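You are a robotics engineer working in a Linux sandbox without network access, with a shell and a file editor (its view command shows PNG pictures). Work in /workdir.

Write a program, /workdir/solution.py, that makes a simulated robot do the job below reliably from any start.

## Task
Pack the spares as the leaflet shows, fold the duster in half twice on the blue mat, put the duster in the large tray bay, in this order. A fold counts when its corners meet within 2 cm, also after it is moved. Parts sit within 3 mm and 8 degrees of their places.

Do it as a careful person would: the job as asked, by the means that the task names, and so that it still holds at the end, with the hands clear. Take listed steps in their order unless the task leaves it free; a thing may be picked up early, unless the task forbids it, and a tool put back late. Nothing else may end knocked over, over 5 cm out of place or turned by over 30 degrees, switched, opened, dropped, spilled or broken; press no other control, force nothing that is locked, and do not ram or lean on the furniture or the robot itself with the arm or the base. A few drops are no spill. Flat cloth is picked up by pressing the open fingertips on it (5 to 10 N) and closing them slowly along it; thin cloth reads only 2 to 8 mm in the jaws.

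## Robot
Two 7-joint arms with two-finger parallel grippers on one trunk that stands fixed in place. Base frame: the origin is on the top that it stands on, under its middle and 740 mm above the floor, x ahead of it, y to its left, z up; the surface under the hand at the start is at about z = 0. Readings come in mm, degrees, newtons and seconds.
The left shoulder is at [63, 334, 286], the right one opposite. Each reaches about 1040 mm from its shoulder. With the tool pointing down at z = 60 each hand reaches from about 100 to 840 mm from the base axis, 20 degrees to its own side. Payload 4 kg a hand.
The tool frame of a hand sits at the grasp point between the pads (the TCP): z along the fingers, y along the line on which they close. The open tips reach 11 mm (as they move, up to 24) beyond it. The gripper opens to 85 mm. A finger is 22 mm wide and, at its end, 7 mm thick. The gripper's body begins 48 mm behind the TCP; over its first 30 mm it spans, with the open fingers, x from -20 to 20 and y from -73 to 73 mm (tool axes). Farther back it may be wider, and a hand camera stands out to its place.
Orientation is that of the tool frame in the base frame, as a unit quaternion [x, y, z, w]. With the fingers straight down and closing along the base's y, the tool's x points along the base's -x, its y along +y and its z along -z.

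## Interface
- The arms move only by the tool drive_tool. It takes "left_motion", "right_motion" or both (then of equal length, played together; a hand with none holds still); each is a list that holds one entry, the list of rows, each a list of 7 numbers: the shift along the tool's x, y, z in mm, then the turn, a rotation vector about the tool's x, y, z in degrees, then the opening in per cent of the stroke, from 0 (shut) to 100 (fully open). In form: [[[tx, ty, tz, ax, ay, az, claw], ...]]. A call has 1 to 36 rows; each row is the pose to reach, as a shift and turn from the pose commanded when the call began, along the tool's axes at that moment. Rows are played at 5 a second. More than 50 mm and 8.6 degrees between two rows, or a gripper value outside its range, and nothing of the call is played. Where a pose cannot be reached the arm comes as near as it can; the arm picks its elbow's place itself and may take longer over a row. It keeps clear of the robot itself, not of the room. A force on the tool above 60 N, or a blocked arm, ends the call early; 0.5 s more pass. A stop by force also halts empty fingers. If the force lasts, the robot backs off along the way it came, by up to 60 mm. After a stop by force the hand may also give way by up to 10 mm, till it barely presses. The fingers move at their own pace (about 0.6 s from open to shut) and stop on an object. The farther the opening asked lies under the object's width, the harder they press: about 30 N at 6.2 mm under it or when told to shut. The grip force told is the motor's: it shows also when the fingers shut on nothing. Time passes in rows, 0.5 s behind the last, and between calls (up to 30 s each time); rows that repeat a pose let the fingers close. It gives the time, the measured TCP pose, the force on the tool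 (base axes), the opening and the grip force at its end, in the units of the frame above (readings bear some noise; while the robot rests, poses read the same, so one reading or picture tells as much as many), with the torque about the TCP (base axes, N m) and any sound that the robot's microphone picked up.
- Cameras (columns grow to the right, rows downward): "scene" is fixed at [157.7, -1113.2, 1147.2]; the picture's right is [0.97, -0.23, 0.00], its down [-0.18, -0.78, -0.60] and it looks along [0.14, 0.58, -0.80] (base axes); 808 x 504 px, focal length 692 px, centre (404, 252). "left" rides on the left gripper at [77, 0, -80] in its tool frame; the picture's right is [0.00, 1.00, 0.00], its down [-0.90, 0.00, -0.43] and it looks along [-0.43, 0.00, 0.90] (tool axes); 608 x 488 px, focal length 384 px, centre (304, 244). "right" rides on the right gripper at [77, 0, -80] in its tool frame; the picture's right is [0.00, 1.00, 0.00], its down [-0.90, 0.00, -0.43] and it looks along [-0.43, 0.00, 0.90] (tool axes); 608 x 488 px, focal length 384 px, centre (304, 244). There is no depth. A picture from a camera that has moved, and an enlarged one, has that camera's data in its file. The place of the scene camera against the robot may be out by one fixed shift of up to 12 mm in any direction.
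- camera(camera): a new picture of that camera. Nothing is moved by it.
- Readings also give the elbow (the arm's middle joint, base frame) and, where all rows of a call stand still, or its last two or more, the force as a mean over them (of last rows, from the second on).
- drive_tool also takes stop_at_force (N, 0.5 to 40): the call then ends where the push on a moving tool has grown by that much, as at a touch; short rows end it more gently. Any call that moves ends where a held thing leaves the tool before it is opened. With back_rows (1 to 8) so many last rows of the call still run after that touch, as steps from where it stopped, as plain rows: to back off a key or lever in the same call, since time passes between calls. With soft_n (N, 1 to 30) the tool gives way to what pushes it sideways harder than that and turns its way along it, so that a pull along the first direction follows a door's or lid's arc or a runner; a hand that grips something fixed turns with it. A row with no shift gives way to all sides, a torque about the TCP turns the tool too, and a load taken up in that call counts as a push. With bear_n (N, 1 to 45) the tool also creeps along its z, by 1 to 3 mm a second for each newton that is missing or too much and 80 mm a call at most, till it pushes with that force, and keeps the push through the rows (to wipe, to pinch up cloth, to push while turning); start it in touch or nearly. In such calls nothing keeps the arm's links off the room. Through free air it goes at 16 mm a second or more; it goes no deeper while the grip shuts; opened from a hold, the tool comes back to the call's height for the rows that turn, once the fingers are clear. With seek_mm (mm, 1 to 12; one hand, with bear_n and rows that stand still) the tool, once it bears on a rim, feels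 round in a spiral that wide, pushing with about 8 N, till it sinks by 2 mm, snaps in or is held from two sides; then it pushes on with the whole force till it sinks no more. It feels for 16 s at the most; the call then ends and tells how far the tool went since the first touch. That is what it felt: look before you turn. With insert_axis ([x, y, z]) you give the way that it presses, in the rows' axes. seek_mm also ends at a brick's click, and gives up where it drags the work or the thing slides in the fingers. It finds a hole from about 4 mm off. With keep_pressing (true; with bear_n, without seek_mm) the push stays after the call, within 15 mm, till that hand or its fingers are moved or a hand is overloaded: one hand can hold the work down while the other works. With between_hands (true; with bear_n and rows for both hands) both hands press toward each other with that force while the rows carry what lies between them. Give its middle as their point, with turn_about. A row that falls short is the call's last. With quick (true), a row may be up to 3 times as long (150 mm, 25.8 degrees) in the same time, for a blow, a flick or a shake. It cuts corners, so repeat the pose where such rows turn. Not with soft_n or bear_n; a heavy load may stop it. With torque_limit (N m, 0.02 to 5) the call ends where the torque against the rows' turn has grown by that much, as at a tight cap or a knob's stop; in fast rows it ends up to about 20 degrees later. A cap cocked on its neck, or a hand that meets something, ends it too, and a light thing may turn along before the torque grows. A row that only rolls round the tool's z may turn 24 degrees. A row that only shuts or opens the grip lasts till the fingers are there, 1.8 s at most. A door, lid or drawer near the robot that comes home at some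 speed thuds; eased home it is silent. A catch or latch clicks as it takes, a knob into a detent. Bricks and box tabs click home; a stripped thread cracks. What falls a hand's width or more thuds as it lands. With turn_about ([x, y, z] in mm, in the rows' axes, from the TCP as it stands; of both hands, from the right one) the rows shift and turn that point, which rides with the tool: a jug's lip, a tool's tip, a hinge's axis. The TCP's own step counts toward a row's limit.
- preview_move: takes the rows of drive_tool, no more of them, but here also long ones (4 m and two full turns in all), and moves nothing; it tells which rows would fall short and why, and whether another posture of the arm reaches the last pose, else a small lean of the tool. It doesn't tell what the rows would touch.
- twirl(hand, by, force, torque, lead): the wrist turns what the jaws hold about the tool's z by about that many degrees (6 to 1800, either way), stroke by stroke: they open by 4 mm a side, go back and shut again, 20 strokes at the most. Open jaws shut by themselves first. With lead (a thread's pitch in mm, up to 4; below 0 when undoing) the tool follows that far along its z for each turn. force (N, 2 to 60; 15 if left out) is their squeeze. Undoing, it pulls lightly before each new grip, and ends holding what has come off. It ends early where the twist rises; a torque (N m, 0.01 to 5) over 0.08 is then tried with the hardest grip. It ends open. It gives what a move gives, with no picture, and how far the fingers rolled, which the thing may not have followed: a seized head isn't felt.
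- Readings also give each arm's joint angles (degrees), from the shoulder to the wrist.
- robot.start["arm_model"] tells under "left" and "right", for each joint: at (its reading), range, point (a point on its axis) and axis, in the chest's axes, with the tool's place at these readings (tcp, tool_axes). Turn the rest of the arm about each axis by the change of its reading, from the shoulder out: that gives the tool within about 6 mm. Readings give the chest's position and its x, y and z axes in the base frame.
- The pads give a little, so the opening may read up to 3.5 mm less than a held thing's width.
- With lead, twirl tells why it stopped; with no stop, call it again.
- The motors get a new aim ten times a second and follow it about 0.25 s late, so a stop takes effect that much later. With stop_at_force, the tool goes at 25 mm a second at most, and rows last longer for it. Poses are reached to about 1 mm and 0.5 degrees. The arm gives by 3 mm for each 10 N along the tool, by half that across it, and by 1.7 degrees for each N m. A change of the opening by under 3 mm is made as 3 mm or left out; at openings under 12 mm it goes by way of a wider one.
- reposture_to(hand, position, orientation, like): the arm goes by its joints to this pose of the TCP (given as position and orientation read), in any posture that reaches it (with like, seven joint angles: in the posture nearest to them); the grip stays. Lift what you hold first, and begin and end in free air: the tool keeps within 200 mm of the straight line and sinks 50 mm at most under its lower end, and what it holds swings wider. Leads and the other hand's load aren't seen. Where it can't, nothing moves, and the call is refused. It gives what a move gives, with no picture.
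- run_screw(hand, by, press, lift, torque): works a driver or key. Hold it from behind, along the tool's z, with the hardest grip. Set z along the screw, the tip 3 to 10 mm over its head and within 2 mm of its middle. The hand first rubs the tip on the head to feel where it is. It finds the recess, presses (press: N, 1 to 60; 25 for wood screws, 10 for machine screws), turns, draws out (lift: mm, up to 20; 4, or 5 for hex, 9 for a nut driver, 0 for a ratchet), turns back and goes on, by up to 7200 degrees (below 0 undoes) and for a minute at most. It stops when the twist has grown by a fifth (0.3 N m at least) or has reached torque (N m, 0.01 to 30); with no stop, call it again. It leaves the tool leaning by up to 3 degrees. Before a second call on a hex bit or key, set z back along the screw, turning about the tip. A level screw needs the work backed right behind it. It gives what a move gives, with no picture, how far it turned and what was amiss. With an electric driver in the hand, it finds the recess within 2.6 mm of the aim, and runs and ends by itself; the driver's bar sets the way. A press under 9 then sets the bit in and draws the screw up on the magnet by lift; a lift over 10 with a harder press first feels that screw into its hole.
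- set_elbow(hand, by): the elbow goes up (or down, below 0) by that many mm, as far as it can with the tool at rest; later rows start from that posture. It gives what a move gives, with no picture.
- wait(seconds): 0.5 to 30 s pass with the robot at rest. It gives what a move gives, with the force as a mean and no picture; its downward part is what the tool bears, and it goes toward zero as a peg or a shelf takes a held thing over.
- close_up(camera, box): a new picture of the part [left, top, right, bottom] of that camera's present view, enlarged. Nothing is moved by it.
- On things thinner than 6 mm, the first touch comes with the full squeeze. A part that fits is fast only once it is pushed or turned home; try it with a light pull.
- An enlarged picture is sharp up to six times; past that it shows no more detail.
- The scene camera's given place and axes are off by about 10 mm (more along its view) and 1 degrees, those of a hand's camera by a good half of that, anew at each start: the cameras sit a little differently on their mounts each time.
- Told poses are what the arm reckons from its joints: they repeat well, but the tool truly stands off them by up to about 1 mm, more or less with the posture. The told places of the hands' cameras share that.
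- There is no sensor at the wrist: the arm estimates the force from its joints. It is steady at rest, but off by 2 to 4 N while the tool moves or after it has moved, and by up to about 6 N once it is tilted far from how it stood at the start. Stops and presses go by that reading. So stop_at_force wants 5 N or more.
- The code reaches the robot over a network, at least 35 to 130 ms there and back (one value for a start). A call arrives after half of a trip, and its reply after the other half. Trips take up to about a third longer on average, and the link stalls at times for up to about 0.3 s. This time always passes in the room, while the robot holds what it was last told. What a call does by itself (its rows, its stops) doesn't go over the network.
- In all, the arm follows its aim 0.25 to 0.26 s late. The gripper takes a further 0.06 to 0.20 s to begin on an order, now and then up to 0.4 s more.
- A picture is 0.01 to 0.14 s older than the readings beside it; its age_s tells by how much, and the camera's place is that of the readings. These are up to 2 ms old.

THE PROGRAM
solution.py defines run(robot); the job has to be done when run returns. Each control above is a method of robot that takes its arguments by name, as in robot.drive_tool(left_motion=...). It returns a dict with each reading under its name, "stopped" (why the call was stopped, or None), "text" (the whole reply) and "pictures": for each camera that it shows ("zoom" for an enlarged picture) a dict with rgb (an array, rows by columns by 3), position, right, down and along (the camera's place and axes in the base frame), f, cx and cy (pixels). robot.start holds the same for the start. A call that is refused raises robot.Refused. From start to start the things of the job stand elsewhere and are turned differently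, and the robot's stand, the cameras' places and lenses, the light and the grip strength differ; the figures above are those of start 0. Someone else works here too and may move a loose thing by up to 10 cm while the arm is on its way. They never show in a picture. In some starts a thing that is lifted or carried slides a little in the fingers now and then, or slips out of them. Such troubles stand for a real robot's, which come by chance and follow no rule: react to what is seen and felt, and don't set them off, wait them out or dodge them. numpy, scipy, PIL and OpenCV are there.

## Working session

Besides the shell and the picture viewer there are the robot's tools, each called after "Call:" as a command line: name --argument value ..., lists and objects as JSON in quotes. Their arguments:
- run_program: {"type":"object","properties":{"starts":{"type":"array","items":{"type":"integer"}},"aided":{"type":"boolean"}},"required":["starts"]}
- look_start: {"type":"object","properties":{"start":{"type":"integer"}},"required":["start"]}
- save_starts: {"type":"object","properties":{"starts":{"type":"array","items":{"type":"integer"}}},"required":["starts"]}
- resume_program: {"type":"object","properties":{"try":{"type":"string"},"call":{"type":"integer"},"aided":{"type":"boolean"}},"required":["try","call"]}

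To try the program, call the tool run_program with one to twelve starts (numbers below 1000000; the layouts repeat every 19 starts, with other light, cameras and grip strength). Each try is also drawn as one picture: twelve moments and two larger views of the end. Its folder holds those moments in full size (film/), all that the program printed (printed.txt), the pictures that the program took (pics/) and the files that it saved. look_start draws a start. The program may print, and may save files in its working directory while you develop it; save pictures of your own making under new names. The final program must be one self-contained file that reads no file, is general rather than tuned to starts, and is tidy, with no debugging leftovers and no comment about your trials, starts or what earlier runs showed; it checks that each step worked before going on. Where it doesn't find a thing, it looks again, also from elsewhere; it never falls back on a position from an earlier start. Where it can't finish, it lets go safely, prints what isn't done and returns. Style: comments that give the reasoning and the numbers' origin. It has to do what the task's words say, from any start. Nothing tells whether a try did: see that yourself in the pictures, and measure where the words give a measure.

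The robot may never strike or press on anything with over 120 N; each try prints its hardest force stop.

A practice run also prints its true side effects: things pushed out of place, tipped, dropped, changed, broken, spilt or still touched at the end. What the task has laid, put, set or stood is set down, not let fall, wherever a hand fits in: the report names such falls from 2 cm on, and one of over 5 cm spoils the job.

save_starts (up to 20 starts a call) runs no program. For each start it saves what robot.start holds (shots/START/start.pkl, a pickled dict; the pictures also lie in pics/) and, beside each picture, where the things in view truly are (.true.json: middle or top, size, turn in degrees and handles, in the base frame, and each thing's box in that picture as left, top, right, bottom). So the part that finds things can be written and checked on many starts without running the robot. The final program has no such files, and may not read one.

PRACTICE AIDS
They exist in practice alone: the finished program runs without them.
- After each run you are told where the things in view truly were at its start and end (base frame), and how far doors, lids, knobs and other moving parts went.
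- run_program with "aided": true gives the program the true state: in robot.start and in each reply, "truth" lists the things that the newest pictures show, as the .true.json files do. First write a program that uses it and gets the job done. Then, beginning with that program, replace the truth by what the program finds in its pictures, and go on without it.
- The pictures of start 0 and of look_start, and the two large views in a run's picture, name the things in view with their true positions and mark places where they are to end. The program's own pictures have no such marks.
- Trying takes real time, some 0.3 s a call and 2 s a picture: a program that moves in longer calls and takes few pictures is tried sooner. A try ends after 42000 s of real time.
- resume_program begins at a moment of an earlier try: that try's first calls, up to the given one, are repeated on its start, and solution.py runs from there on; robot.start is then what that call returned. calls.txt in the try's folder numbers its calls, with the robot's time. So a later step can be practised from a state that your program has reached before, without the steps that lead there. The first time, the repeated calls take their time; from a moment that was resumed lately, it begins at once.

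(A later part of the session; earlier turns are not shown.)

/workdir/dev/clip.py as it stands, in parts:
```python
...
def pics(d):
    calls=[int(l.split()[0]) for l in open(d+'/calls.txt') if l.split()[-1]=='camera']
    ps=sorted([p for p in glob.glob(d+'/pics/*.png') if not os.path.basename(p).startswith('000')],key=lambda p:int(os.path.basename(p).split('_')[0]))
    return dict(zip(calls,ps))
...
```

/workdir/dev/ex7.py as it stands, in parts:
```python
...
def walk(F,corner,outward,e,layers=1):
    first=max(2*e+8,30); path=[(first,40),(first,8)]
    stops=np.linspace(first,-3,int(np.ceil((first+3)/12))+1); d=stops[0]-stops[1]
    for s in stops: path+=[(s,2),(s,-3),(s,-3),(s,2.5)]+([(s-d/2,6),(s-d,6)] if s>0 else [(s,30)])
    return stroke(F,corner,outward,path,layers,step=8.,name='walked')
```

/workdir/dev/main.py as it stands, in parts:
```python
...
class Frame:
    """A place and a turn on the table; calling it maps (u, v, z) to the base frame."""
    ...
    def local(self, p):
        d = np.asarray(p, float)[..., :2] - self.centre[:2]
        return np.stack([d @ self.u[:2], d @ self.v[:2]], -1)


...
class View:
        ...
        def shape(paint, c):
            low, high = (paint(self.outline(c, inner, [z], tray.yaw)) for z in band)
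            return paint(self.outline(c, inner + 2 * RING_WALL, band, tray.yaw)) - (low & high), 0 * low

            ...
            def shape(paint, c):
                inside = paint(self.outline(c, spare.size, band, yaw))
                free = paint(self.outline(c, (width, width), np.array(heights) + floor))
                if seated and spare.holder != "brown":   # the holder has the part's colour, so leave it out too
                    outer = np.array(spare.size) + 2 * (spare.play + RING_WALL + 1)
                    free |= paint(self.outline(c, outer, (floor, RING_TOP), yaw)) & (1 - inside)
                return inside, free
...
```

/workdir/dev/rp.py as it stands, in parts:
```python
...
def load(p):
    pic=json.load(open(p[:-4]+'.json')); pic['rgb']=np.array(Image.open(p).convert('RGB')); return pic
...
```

```bash
cd /workdir && sed -n 60,375p dev/src/g_fold.py | grep -v "^\s*log(" | cut -c1-170
```

```text
            self.bench.park(hand)
        raise Trouble("the duster was not found")

    # ---- taking hold

    def reach(self, hand, tips, yaw, gap=0.0, way=None):
        """The pose with the fingertips at `tips`, leaning toward `way` as much as the arm needs. By
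        default that is along the fingers' width, so that both of them touch."""
        if way is None:
            way = heading(yaw) * np.sign(heading(yaw) @ (SHOULDER[hand] - tips))
        pose = Pose.of_tips(tips, yaw, 0 * UP, gap)
        for _ in range(3):
            pose = Pose.of_tips(tips, yaw, Pose(pose.place, yaw).eased(hand, way).lean, gap)
        return pose

    def strain(self, hand, grip):
        """How awkward a grip is, from 0 on; infinite if the hand would be too near the tray's walls or the leaflet."""
        (u, v), in_tray = self.mat.local(grip.place), self.bench.tray.local(grip.place)
        lean = np.linalg.norm(grip.lean)
        clear = u < 188 and v < (220 if u > -20 else 300) or hand == "right" and np.all(abs(in_tray - BAY_CENTRE) < (72, 58))
        if not clear or lean > 36 or np.hypot(*grip.place[:2]) < 80:
            return np.inf
        return lean / 100 + max(abs(grip.yaw - 110) - 60, 0) / 200

    def corner_grip(self, hand, outline, corner, toward, inset=INSET):
        """Jaws across the hem that runs from this corner toward the other hand, the outer finger off the cloth."""
        hem = unit(sum(corner.edges)) if corner.angle < 60 else max(corner.edges, key=lambda edge: edge @ toward)
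        hem = hem if hem @ toward > 0.7 else toward
        frame = Frame(corner.place, bearing(hem))
        along, across = frame.local(outline.points).T
        under = across[(abs(along - inset) < 8) & (abs(across) < 45)]
        side = np.sign(frame.v @ (outline.middle - corner.place))
        # 6 mm inside the hem; a tip that is narrower than the jaws is taken by its middle.
        if len(under) == 0:
            offset = 0.0
        elif np.ptp(under) > 6 and (abs(along - inset)[abs(across) < 45] < 2).sum() > 5 and np.ptp(under) < 34:
            offset = (under.max() + under.min()) / 2
        else:
            offset = side * (np.percentile(side * under, 15) + 6)
        yaw = bearing(hem if hand == "left" else -hem) + 180
        return self.reach(hand, frame(inset, offset, CLOTH_TOP), 135 + wrap(yaw - 135), PINCH)

    def holding(self, *hands):
        return all(self.arms.gripping(hand) for hand in hands)

    def pinch(self, grips):
        """Press the open fingertips on the cloth and shut them slowly. The force that the arm
        reckons may be some newtons off, so a hand that stays empty tries again with more, and from the full width."""
        arms, empty = self.arms, list(grips)
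        if not arms.go(**{hand: grip.shifted(85 * UP) for hand, grip in grips.items()}):
            return False
        for force in (7, 10):
            arms.go(15.0, **{hand: [arms.aim[hand].but(place=grips[hand].place + 18 * UP), grips[hand].shifted(18 * UP)] for hand in empty})
            for hand in 2 * empty:
                if arms.force(hand)[2] < force / 2:
                    arms.touch(hand, arms.aim[hand].place[2] - grips[hand].place[2] + 9)
            for _ in range(3):   # cloth that slides from under a finger ends the call, as if it had been dropped
                wide = max(map(arms.width, empty))
                if wide < 13 or arms.play({hand: [arms.aim[hand].but(gap=gap) for gap in closing(wide)] for hand in empty}, bear_n=force):
                    break
            if not (empty := [hand for hand in grips if not self.holding(hand)]):
                return True
            grips = {hand: grip.but(gap=PINCH) for hand, grip in grips.items()}
        return False

    def let_go(self, *hands, gap=36.0):
        self.arms.jaws(3, **{hand: gap for hand in hands})
        self.arms.lift(130, *hands, step=15.0)

    def ready(self):
        """Poses from which the hands can get to any grips side by side."""
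        return {"left": Pose(self.mat(-80, 100, 220), self.yaw), "right": Pose(self.mat(160, 100, 220), self.yaw)}

    def abreast(self, us, path):
        """Poses that take the fingertips of the hands, each at its u, along a path of (v, z)."""
        return {hand: [self.reach(hand, self.mat(u, v, z), self.yaw, way=-self.mat.v) for v, z in path] for hand, u in us.items()}

    def track(self, us, path, step=20.0):
        return self.arms.go(step, -self.mat.v, **self.abreast(us, path))

    def raising(self, grips, us, z):
        """Poses from two grips up to the height z over the mat's middle. The hands swing round each
        other, since on straight lines they could come too close."""
        starts = {hand: grip.shifted(60 * UP).but(gap=0.0) for hand, grip in grips.items()}
        ends = self.abreast(us, [(100, z)])
        rows = {hand: [starts[hand]] for hand in HANDS}
        for t in (0.25, 0.5, 0.75, 1.0):
            left, right = (starts[hand].toward(ends[hand][0], t) for hand in HANDS)
            line = right.place - left.place
            apart = unit(line) * max(us["right"] - us["left"] - np.linalg.norm(line), 0) / 2
            rows["left"].append(left.shifted(-apart).eased("left"))
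            rows["right"].append(right.shifted(apart).eased("right"))
        return rows

    @staticmethod
    def stations(grips, beyond):
        """The hands' u that keep their distance, with `beyond` mm of cloth outside the right one."""
        span = min(np.hypot(*(grips["right"].place - grips["left"].place)[:2]), WIDEST)
        return {"left": RIGHT_HEM - beyond - span, "right": RIGHT_HEM - beyond}

    # ---- spreading

    def rate(self, corner):
        return corner.clean + 0.2 * (corner.angle < 100) + 0.4 * corner.among(self.sure) - 0.3 * self.repeats * corner.among(self.used)

    def best_pair(self, outline):
        """The two places most likely to be the ends of one hem, and the grips for them; None if there are none."""
        plans, longest = [], DUSTER + 30 if outline.area > 0.6 * DUSTER ** 2 else np.inf   # opposite corners would halve it
        for left, right in outline.pairs():
            span = np.linalg.norm(right.place - left.place)
            toward = unit(right.place - left.place)
            # The arms can cross only a little. Two doubled corners would just keep the folds between them.
            if ABREAST + 2 * INSET < span < longest and toward[1] < 0.5 and max(left.clean, right.clean) > 0.55:
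                # A grip creases the corner beside it. Once the duster is open, they are taken as far off as there is room for.
                inset = min((span - ABREAST) / 2, 2 * INSET if outline.area > 0.85 * DUSTER ** 2 else INSET)
                grips = {"left": self.corner_grip("left", outline, left, toward, inset),
                         "right": self.corner_grip("right", outline, right, -toward, inset)}
                merit = self.rate(left) + self.rate(right) - sum(self.strain(*g) for g in grips.items())
                merit += (span < DUSTER + 15) * (0.3 + 0.5 * outline.straight(left.place, right.place))
                if outline.area > 0.85 * DUSTER ** 2:   # from the far side it is laid out best, with the fingers plumb
                    merit += 0.4 * (min(self.mat.local(c.place)[1] for c in (left, right)) > 130)
                plans.append((merit, (left, right), grips, inset + right.short))
        for merit, pair, grips, overhang in sorted((p for p in plans if p[0] > -np.inf), key=lambda plan: -plan[0])[:8]:
            up = self.raising(grips, self.stations(grips, overhang), 290)
            if self.arms.can({hand: [self.ready()[hand], grip.shifted(85 * UP), grip] + up[hand] for hand, grip in grips.items()}):
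                    *[round(g.yaw) for g in grips.values()], np.linalg.norm(grips["right"].lean))
                return pair, grips, overhang
        return None

    def lay_out(self, beyond, onward, stretch=False, flap=0.0):
        """Hang the duster from both hands and lay it out toward the far (1) or near (-1) side of the mat.
        It is held `beyond` mm from its right side, and `flap` mm farther in than at its hem."""
        mat, arms = self.mat, self.arms
        us = self.stations(arms.aim, beyond)
        arms.go(25.0, **self.raising(arms.aim, us, 290))
        if not self.holding(*HANDS):
            return self.go_on_singly()
        room = us["left"] - (us["right"] - WIDEST)
        if stretch and room > 15:
            # A stop at 5 N comes some 15 mm after the cloth is taut, as the arms give.
            arms.go(5.0, left=arms.aim["left"].shifted(-room * mat.u), stop_at_force=5)
            us["left"] = min(us["left"], mat.local(arms.aim["left"].place)[0] + 15)
        first, last = (NEAR_HEM - 22, FAR_HEM - 22) if onward > 0 else (FAR_HEM + 25, NEAR_HEM + 28)
        # Some 245 mm hang below the fingers. The hands go a little farther than that, so that it ends up taut.
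        for path, step in (([(first, 290), (first, 262 - flap)], 25.0), ([(last - (70 + flap) * onward, 70), (last - flap * onward, 12)], 15.0)):
            if not self.holding(*HANDS) or not self.track(us, path, step):
                return self.go_on_singly()
        self.let_go(*HANDS)
        self.used = [mat(us["left"] - INSET, last + 15 * onward), mat(RIGHT_HEM, last + 15 * onward)]
        self.drawn = onward * mat.v

    def go_on_singly(self):
        """One of two hands has lost the duster: the other still has to lay it down."""
        hand = max(HANDS, key=self.arms.width)
        self.let_go(OTHER[hand])
        self.bench.park(OTHER[hand])
        if self.holding(hand):
            self.trail(hand)
        self.let_go(hand)

    def hang_out(self, outline, turn_over, pair, grips, overhang):
        """Take it at two places and lay it out anew."""
        left, right = (corner.place for corner in pair)
        # It leaves the jaws cleanly only if it trails on the side where it lay when they took it. That matters
        # when these are surely its corners; if not, it is laid outward, where its next ones are best reached.
        onward = -1 if np.cross(right - left, outline.middle - left)[2] > 0 else 1
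        onward = -onward if turn_over else onward if min(map(self.rate, pair)) > 0.6 else 1
        self.arms.go(**self.ready())
        self.repeats = self.repeats + 1 if all(c.among(self.used) for c in pair) else 1
        self.sure, self.used = [], [left, right]
        if self.pinch(grips):
            self.lay_out(overhang, onward, stretch=not outline.straight(left, right))
        else:
            self.let_go(*HANDS)

    def drag_out(self, outline):
        """Begin afresh: hang the duster from one hand, by its top layer and near one of its own corners.
        On the tray's smooth floor a pinch takes all layers, so from there it is only brought back, with those corners trailing."""
        plans, in_tray = [], np.all(abs(self.bench.tray.local(outline.middle)) < TRAY_HALF)
        for corner in outline.corners():
            inward = unit(sum(corner.edges))
            merit = self.rate(corner) + corner.among(self.sure)
            if in_tray and self.sure:
                merit = np.linalg.norm(corner.place - self.sure[0]) / 100
            for hand in HANDS:
                for depth in (40, 70):
                    grip = self.reach(hand, corner.place + depth * inward, 135 + wrap(bearing(inward) - 45, 180), PINCH)
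                    plans.append((merit - self.strain(hand, grip) - (hand == "right") - depth / 30, hand, grip, corner))
        for merit, hand, grip, corner in sorted(plans, key=lambda plan: -plan[0]):
            self.bench.park(OTHER[hand])
            if merit > -np.inf and self.arms.can({hand: [grip.shifted(85 * UP), grip]}):
                self.sure, self.used = [], [corner.place]
                if not (self.pinch({hand: grip}) and self.trail(hand, 270 if in_tray else 400)):
                    self.let_go(hand)
                return
        raise Trouble("the duster lies where it can't be picked up")

    def trail(self, hand, z=400):
        """Draw the duster out along the mat, from hanging at the height z. What trails farthest is a corner. Hung from that
        as well, it shows the next corners. True if it has been let go."""
        mat, arms = self.mat, self.arms
        start, end = (mat(130, 60, 365), mat(-140, 180, 40)) if hand == "left" else (mat(-90, 130, z), mat(150, 110, 40))
        arms.lift(250 if hand == "left" else z, hand, step=25.0)
        for place, step in ((start, 25.0), (end, 20.0)):
            if self.holding(hand):
                arms.go(step, **{hand: Pose(place, self.yaw)})
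        self.used, self.drawn = [], unit(at_height(end - start, 0))
        if hand == "right" or not self.holding(hand):
            return False
        outline = self.view_tail()
        tail = min(outline.corners() if outline.area else [], key=lambda c: c.place @ self.drawn, default=None)
        if tail is None:
            return False
        grip = self.corner_grip("right", outline, tail, unit(at_height(end - tail.place, 0)))
        if np.hypot(*(grip.place - end)[:2]) < ABREAST - 20 or self.strain("right", grip) == np.inf or not arms.can(
                {"right": [grip.shifted(85 * UP), grip]}):
            return False
        if not self.pinch({"right": grip}):
            self.let_go("right")
            return False
        self.lay_out(INSET, 1, stretch=True)
        self.sure = self.used[1:]
        return True

    def view_tail(self):
        return Outline(self.bench.look("right", Pose.looking(self.mat(20, 100), 420, self.yaw, 20)), CLOTH_TOP)

    def lies_flat(self, outline, limit):
        """Its corners, if it lies open and nothing is amiss by `limit`."""
        quad = outline.quad(self.mat.yaw)
        short, bulge = outline.misfit(quad)
        amiss = max(*short, bulge - 12, *abs(lengths(quad) - DUSTER - 1) - 3)
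        return quad if outline.whole and outline.area > 0.88 * DUSTER ** 2 and amiss < limit else None

    def straighten(self, outline):
        """Of a duster that lies open but for its corners: get those out. Each mend has the shortfalls that it suits,
        for corners that are curled up and for others: working outward would only roll a tuck farther under."""
        for mend, curled, other in ((self.sweep_out, (15, 45), (0, 0)), (self.roll_out, (8, 45), (8, TUCK)),
                                    (self.untuck, (0, 0), (9, 21)), (self.roll_out, (9, 45), (9, TUCK))):
            if (quad := self.lies_flat(outline, 45)) is None:
                break
            faults = []
            for k, short in enumerate(outline.misfit(quad)[0]):
                least, most = curled if outline.curled(quad[k], short) else other
                if least <= short < most:
                    faults.append((quad[k], outward(quad, k), short))
                elif mend == self.untuck and short < 9 and self.drawn is not None:   # the hem that was held may be tucked under as a whole
                    for j in (k ^ 1, 3 - k):
                        way, lack = unit(quad[k] - quad[j]), DUSTER + 1 - np.linalg.norm(quad[k] - quad[j])
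                        if way @ self.drawn > 0.8 and 11 < lack < 30:
                            faults.append((quad[k] + 20 * unit(quad[j ^ 2] - quad[k]), way, max(lack, 14)))
            for fault in faults:
                mend(*fault, 1)
            outline = self.survey(quad.mean(axis=0)) if faults else outline
        return outline

    def part_tails(self, outline):
        """Doubled over, it trails two corners, one on the other, just where a finger has to press. Draw the
        upper one back; or, if that turns out to be the longer one, farther out. Gives the new outline."""
        tail = outline.farthest(-self.drawn)
        inward = unit(at_height(outline.middle - tail, 0))
        self.draw(tail + 68 * inward, 45 * inward, 2)
        outline = self.survey()
        if ((shorter := outline.farthest(-self.drawn)) - tail) @ inward > 12:
            self.draw(shorter + 35 * inward, -75 * inward, 2)
            outline = self.survey()
        return outline

    def spread(self):
        """Lay the duster out again and again, each time by its best corners, until it lies flat.
        Gives its corners, or None."""
        best, stale = 0.7, 2   # heaped or folded, it is first hung from one hand
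        for rounds in range(12):
            outline = self.straighten(self.survey())
            # Each new grip creases it too, so a fault that stays is put up with in the end.
            if (quad := self.lies_flat(outline, 25 if self.late() else min(8 + 0.7 * rounds, 14))) is not None:
                return quad
            open_part = outline.area / DUSTER ** 2
            if self.drawn is not None:   # what trails farthest lies farthest from the hands, and of a square that is a corner
                outline = self.part_tails(outline) if 0.33 < open_part < 0.6 else outline
                self.sure, self.drawn = self.sure + [outline.farthest(-self.drawn)], None
            best, stale = (open_part, 0) if open_part > best + 0.08 else (best, stale + 1)
            if stale < (5 if best > 0.8 and open_part > 0.55 else 2) and (plan := self.best_pair(outline)) is not None:
                quad = self.lies_flat(outline, 45)   # turned over, a tuck becomes a curl, which a finger can reach
                self.hang_out(outline, quad is not None and outline.tucked(quad), *plan)
            else:
                self.drag_out(outline)
                best, stale = 0.0, 0
        return None

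    # ---- smoothing

    def pressing(self, hand, place, yaw, layers, height):
        """The pose of the shut fingers at this height over where they would press that many layers flat."""
        in_tray = np.all(abs(self.bench.tray.local(place)) < TRAY_HALF)
        floor = TRAY_FLOOR if in_tray else MAT_TOP * (abs(self.mat.local(place)).max() < MAT_HALF + 6)
        lean = np.linalg.norm(self.reach(hand, at_height(place, floor), yaw, way=-self.mat.v).lean)
        touch = floor + LAYER * layers + 7 * np.sin(np.radians(lean))   # leaning, they touch with an edge
        return self.reach(hand, at_height(place, touch + height), yaw, way=-self.mat.v)

    def work(self, way, poses, step, *yaws):
        """With whichever hand can, and its jaws along `way` if it can: go through poses(hand, yaw), the first
        and last of which are in free air."""
        square = sorted((y for y in bearing(way) + (-90, 90, 270, 450) if -25 < y < 295), key=lambda y: abs(y - 130))
        for hand in HANDS:
            for yaw in (*square, *yaws):
```

```bash
cd /workdir && cat > /tmp/v4.py <<'E'
import sys,glob; sys.path.insert(0,'/workdir/dev')
import numpy as np, cv2, json
import main as S
from clip import pics
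tiles=[]
for n,(a,b),lf in (('205_start150',(825,1021),(577,-175)),('205_start157',(629,736),(588,-138))):
    d='/workdir/runs/'+n
    T={int(l.split()[0]):float(l.split()[1]) for l in open(d+'/calls.txt') if l.split()[0].isdigit()}
    mat=S.Frame((159,-202),-45); row=[]
    print('leaflet middle in mat frame',mat.local(np.array(lf)).round())
    for c,p in pics(d).items():
        if a<=T.get(c,0)<=b:
            j=json.load(open(p[:-4]+'.json')); q=np.array(j['position']); u,v=mat.local(q)
            row.append(f"{c}/{T[c]:.0f}s {p.split('_')[-1][0]}({u:.0f},{v:.0f},{q[2]:.0f})")
            if q[2]>480:
                im=cv2.resize(cv2.imread(p)[:400],(380,250),interpolation=cv2.INTER_AREA); cv2.putText(im,f'{n[-3:]}:{c} {T[c]:.0f}s',(2,14),0,.5,(255,0,255),2); tiles.append(im)
    print(n,' '.join(row))
    print([l.strip() for l in open(d+'/calls.txt') if 'repost' in l and a<=float(l.split()[1])<=b])
tiles=tiles[:20]
while len(tiles)%5: tiles.append(tiles[0]*0)
cv2.imwrite('/workdir/tmp/a3.png',np.vstack([np.hstack(tiles[i:i+5]) for i in range(0,len(tiles),5)]))
E
timeout 30 python3 /tmp/v4.py
```

```text
leaflet middle in mat frame [276. 315.]
205_start150 532/848s l(-4,72,541) 538/859s l(-3,72,539) 558/911s l(-4,72,540) 575/962s l(-3,73,539) 584/986s l(21,79,541)
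['556 908.6 s reposture_to', '577 969.7 s reposture_to']
leaflet middle in mat frame [258. 349.]
205_start157 379/653s l(18,74,541) 396/697s l(-2,68,538) 398/699s l(42,69,560) 404/710s l(42,72,540) 414/733s l(26,96,540)
[]
```

View /workdir/tmp/a3.png

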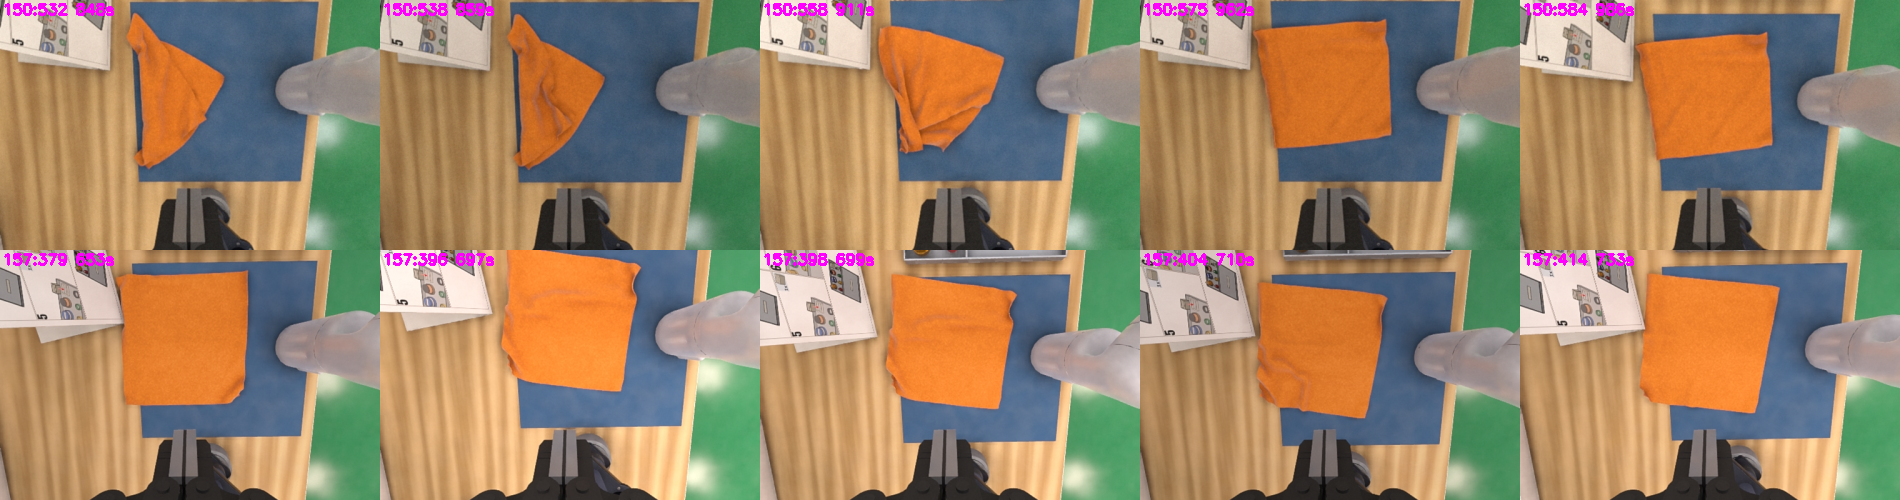

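```bash
cd /workdir && diff solution.py dev/sol_205.py; python3 -c "import solution; print('imports', solution.PATIENCE)"; grep -n -i -E "\blog\(|open\(|truth|pickle|practice|trial|\bstart [0-9]|earlier run|TODO|imwrite|import " solution.py | cut -c1-140; python3 - <<'E'
import ast,re
s=open('/workdir/solution.py').read(); t=ast.parse(s)
names=[n.name for n in ast.walk(t) if isinstance(n,(ast.FunctionDef,ast.ClassDef))]+[x.id for n in t.body if isinstance(n,ast.Assign) for g in n.targets for x in ast.walk(g) if isinstance(x,ast.Name)]
print('unused:',[n for n in names if not n.startswith('__') and len(re.findall(r'\b'+n+r'\b',s))<2])
E
for d in runs/205_start*; do echo -n "$(basename $d):$(grep -c -i 'left the tool' $d/calls.txt) "; done; echo; sed -n 95,105p runs/205_start150/calls.txt
```

```text
2110a2111,2128
> 
> 
> # Practice only: ends the try within the real time that is left.
> import time as _time
> _T0 = 1799042438
> if not 0 <= _time.time() - _T0 < 4000:
>     _T0 = _time.time()
> Folder.late = lambda self: _time.time() - _T0 > 2500
> _look = Bench.look
> 
> 
> def _timed_look(self, hand, pose=None):
>     if _time.time() - _T0 > 3600:
>         raise Trouble("practice time is up")
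>     return _look(self, hand, pose)
> 
> 
> Bench.look = _timed_look
imports 7200.0
6:import cv2
7:import numpy as np
8:from scipy import ndimage
9:from scipy.optimize import least_squares, nnls
10:from scipy.spatial.transform import Rotation
147:        logs = np.log(smooth / np.float32(white) + 6)
unused: []
205_start148:0 205_start149:0 205_start150:0 205_start151:0 205_start152:0 205_start153:0 205_start154:0 205_start155:0 205_start156:0 205_start157:0 205_start158:0 205_start159:0 
95 137.7 s camera
96 141.2 s drive_tool
97 141.3 s camera
98 143.5 s drive_tool
99 143.6 s camera
100 144.7 s drive_tool
101 144.8 s camera
102 147.8 s drive_tool
103 147.9 s camera
104 152.7 s drive_tool
105 152.7 s camera
```

```bash
cd /workdir && python3 - <<'E'
import glob,cv2,numpy as np
T=[]
for n in range(148,160):
    im=cv2.imread(sorted(glob.glob(f'runs/205_start{n}/film/[01]*.png'))[-1]); h,w=im.shape[:2]
    im=cv2.resize(im[int(.33*h):int(.8*h),int(.28*w):int(.72*w)],(450,300)); cv2.putText(im,str(n),(4,18),0,.6,(255,0,255),2); T.append(im)
for f in sorted(glob.glob('runs/205_start150/film/0[2-5]*.png')):
    im=cv2.imread(f); h,w=im.shape[:2]
    im=cv2.resize(im[int(.33*h):int(.8*h),int(.28*w):int(.72*w)],(450,300)); cv2.putText(im,'150 '+f.split('_')[-1][:-4],(4,18),0,.6,(255,0,255),2); T.append(im)
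cv2.imwrite('tmp/a4.png',np.vstack([np.hstack(T[i:i+4]) for i in range(0,16,4)]))
E
```

```text
(no output)
```

View /workdir/tmp/a4.png

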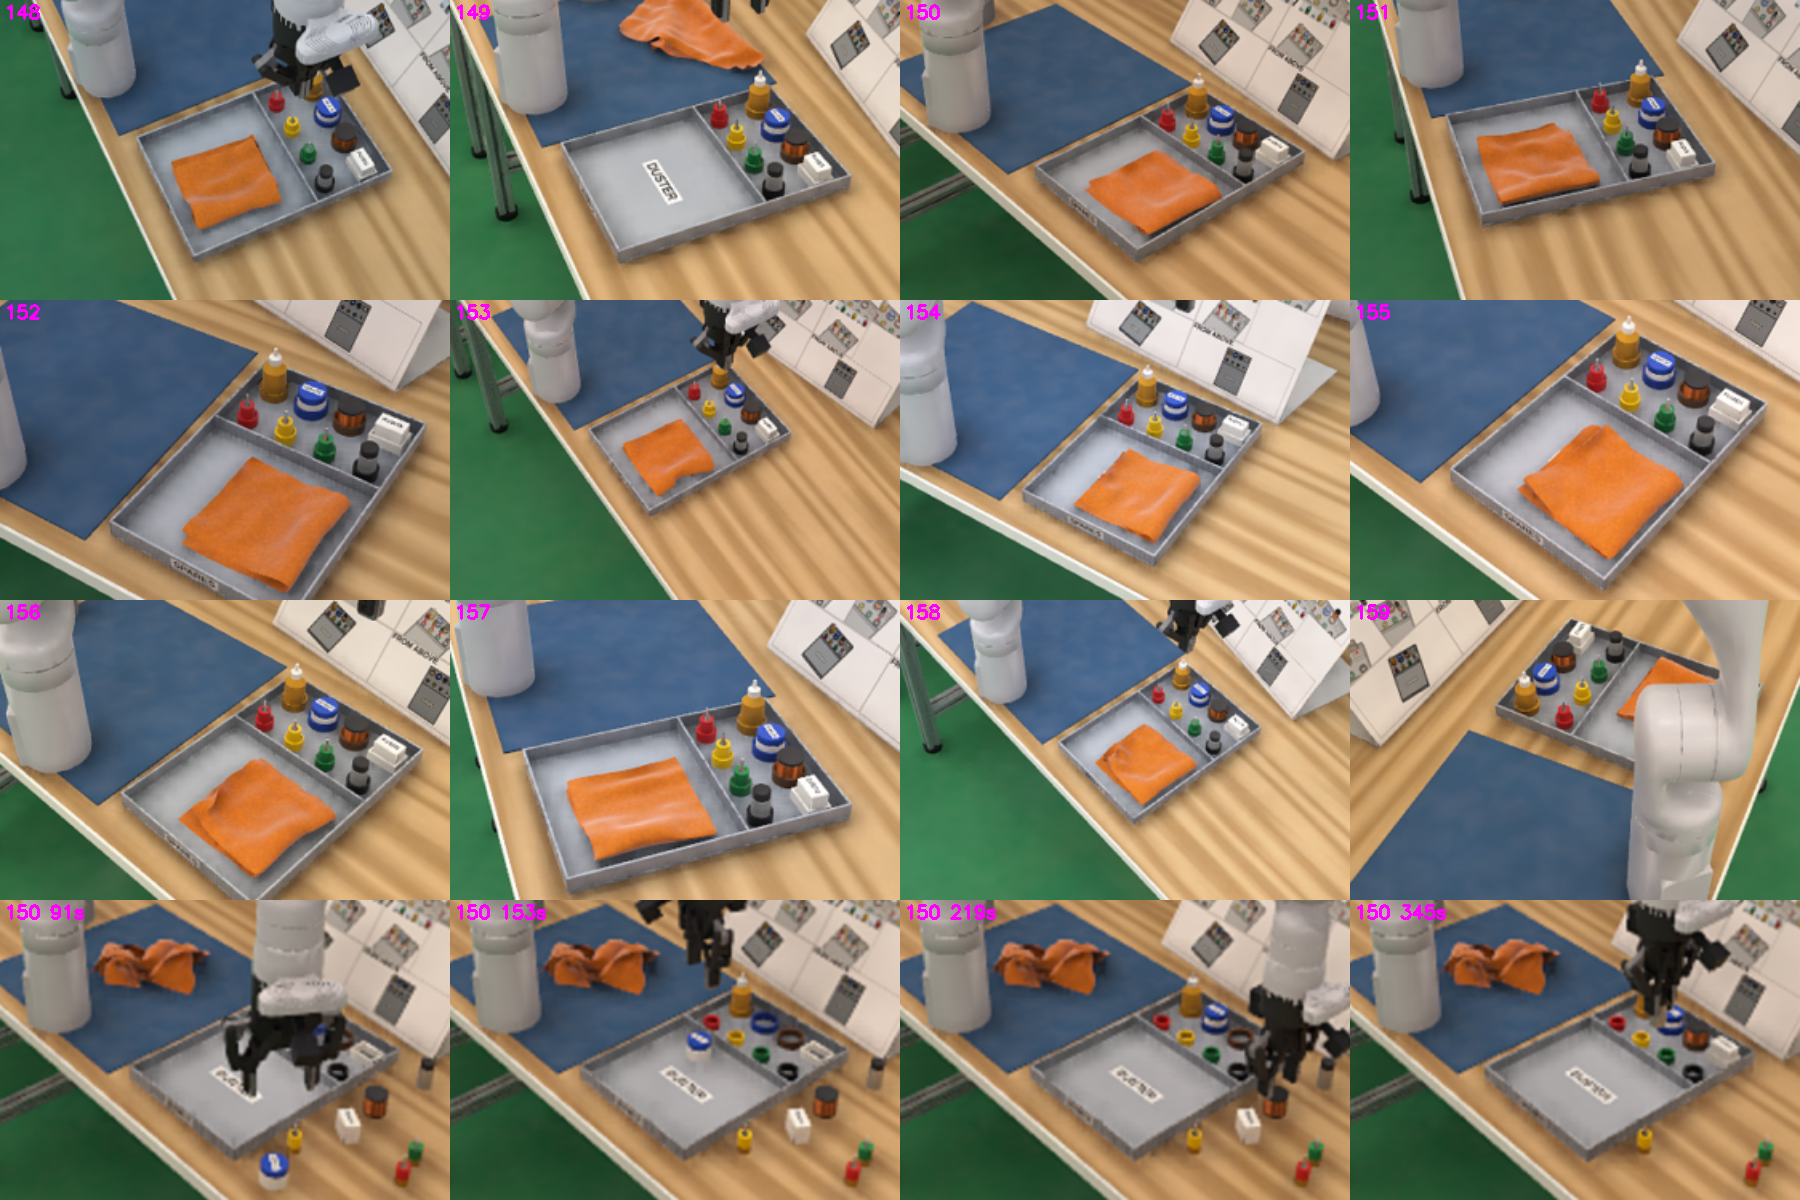

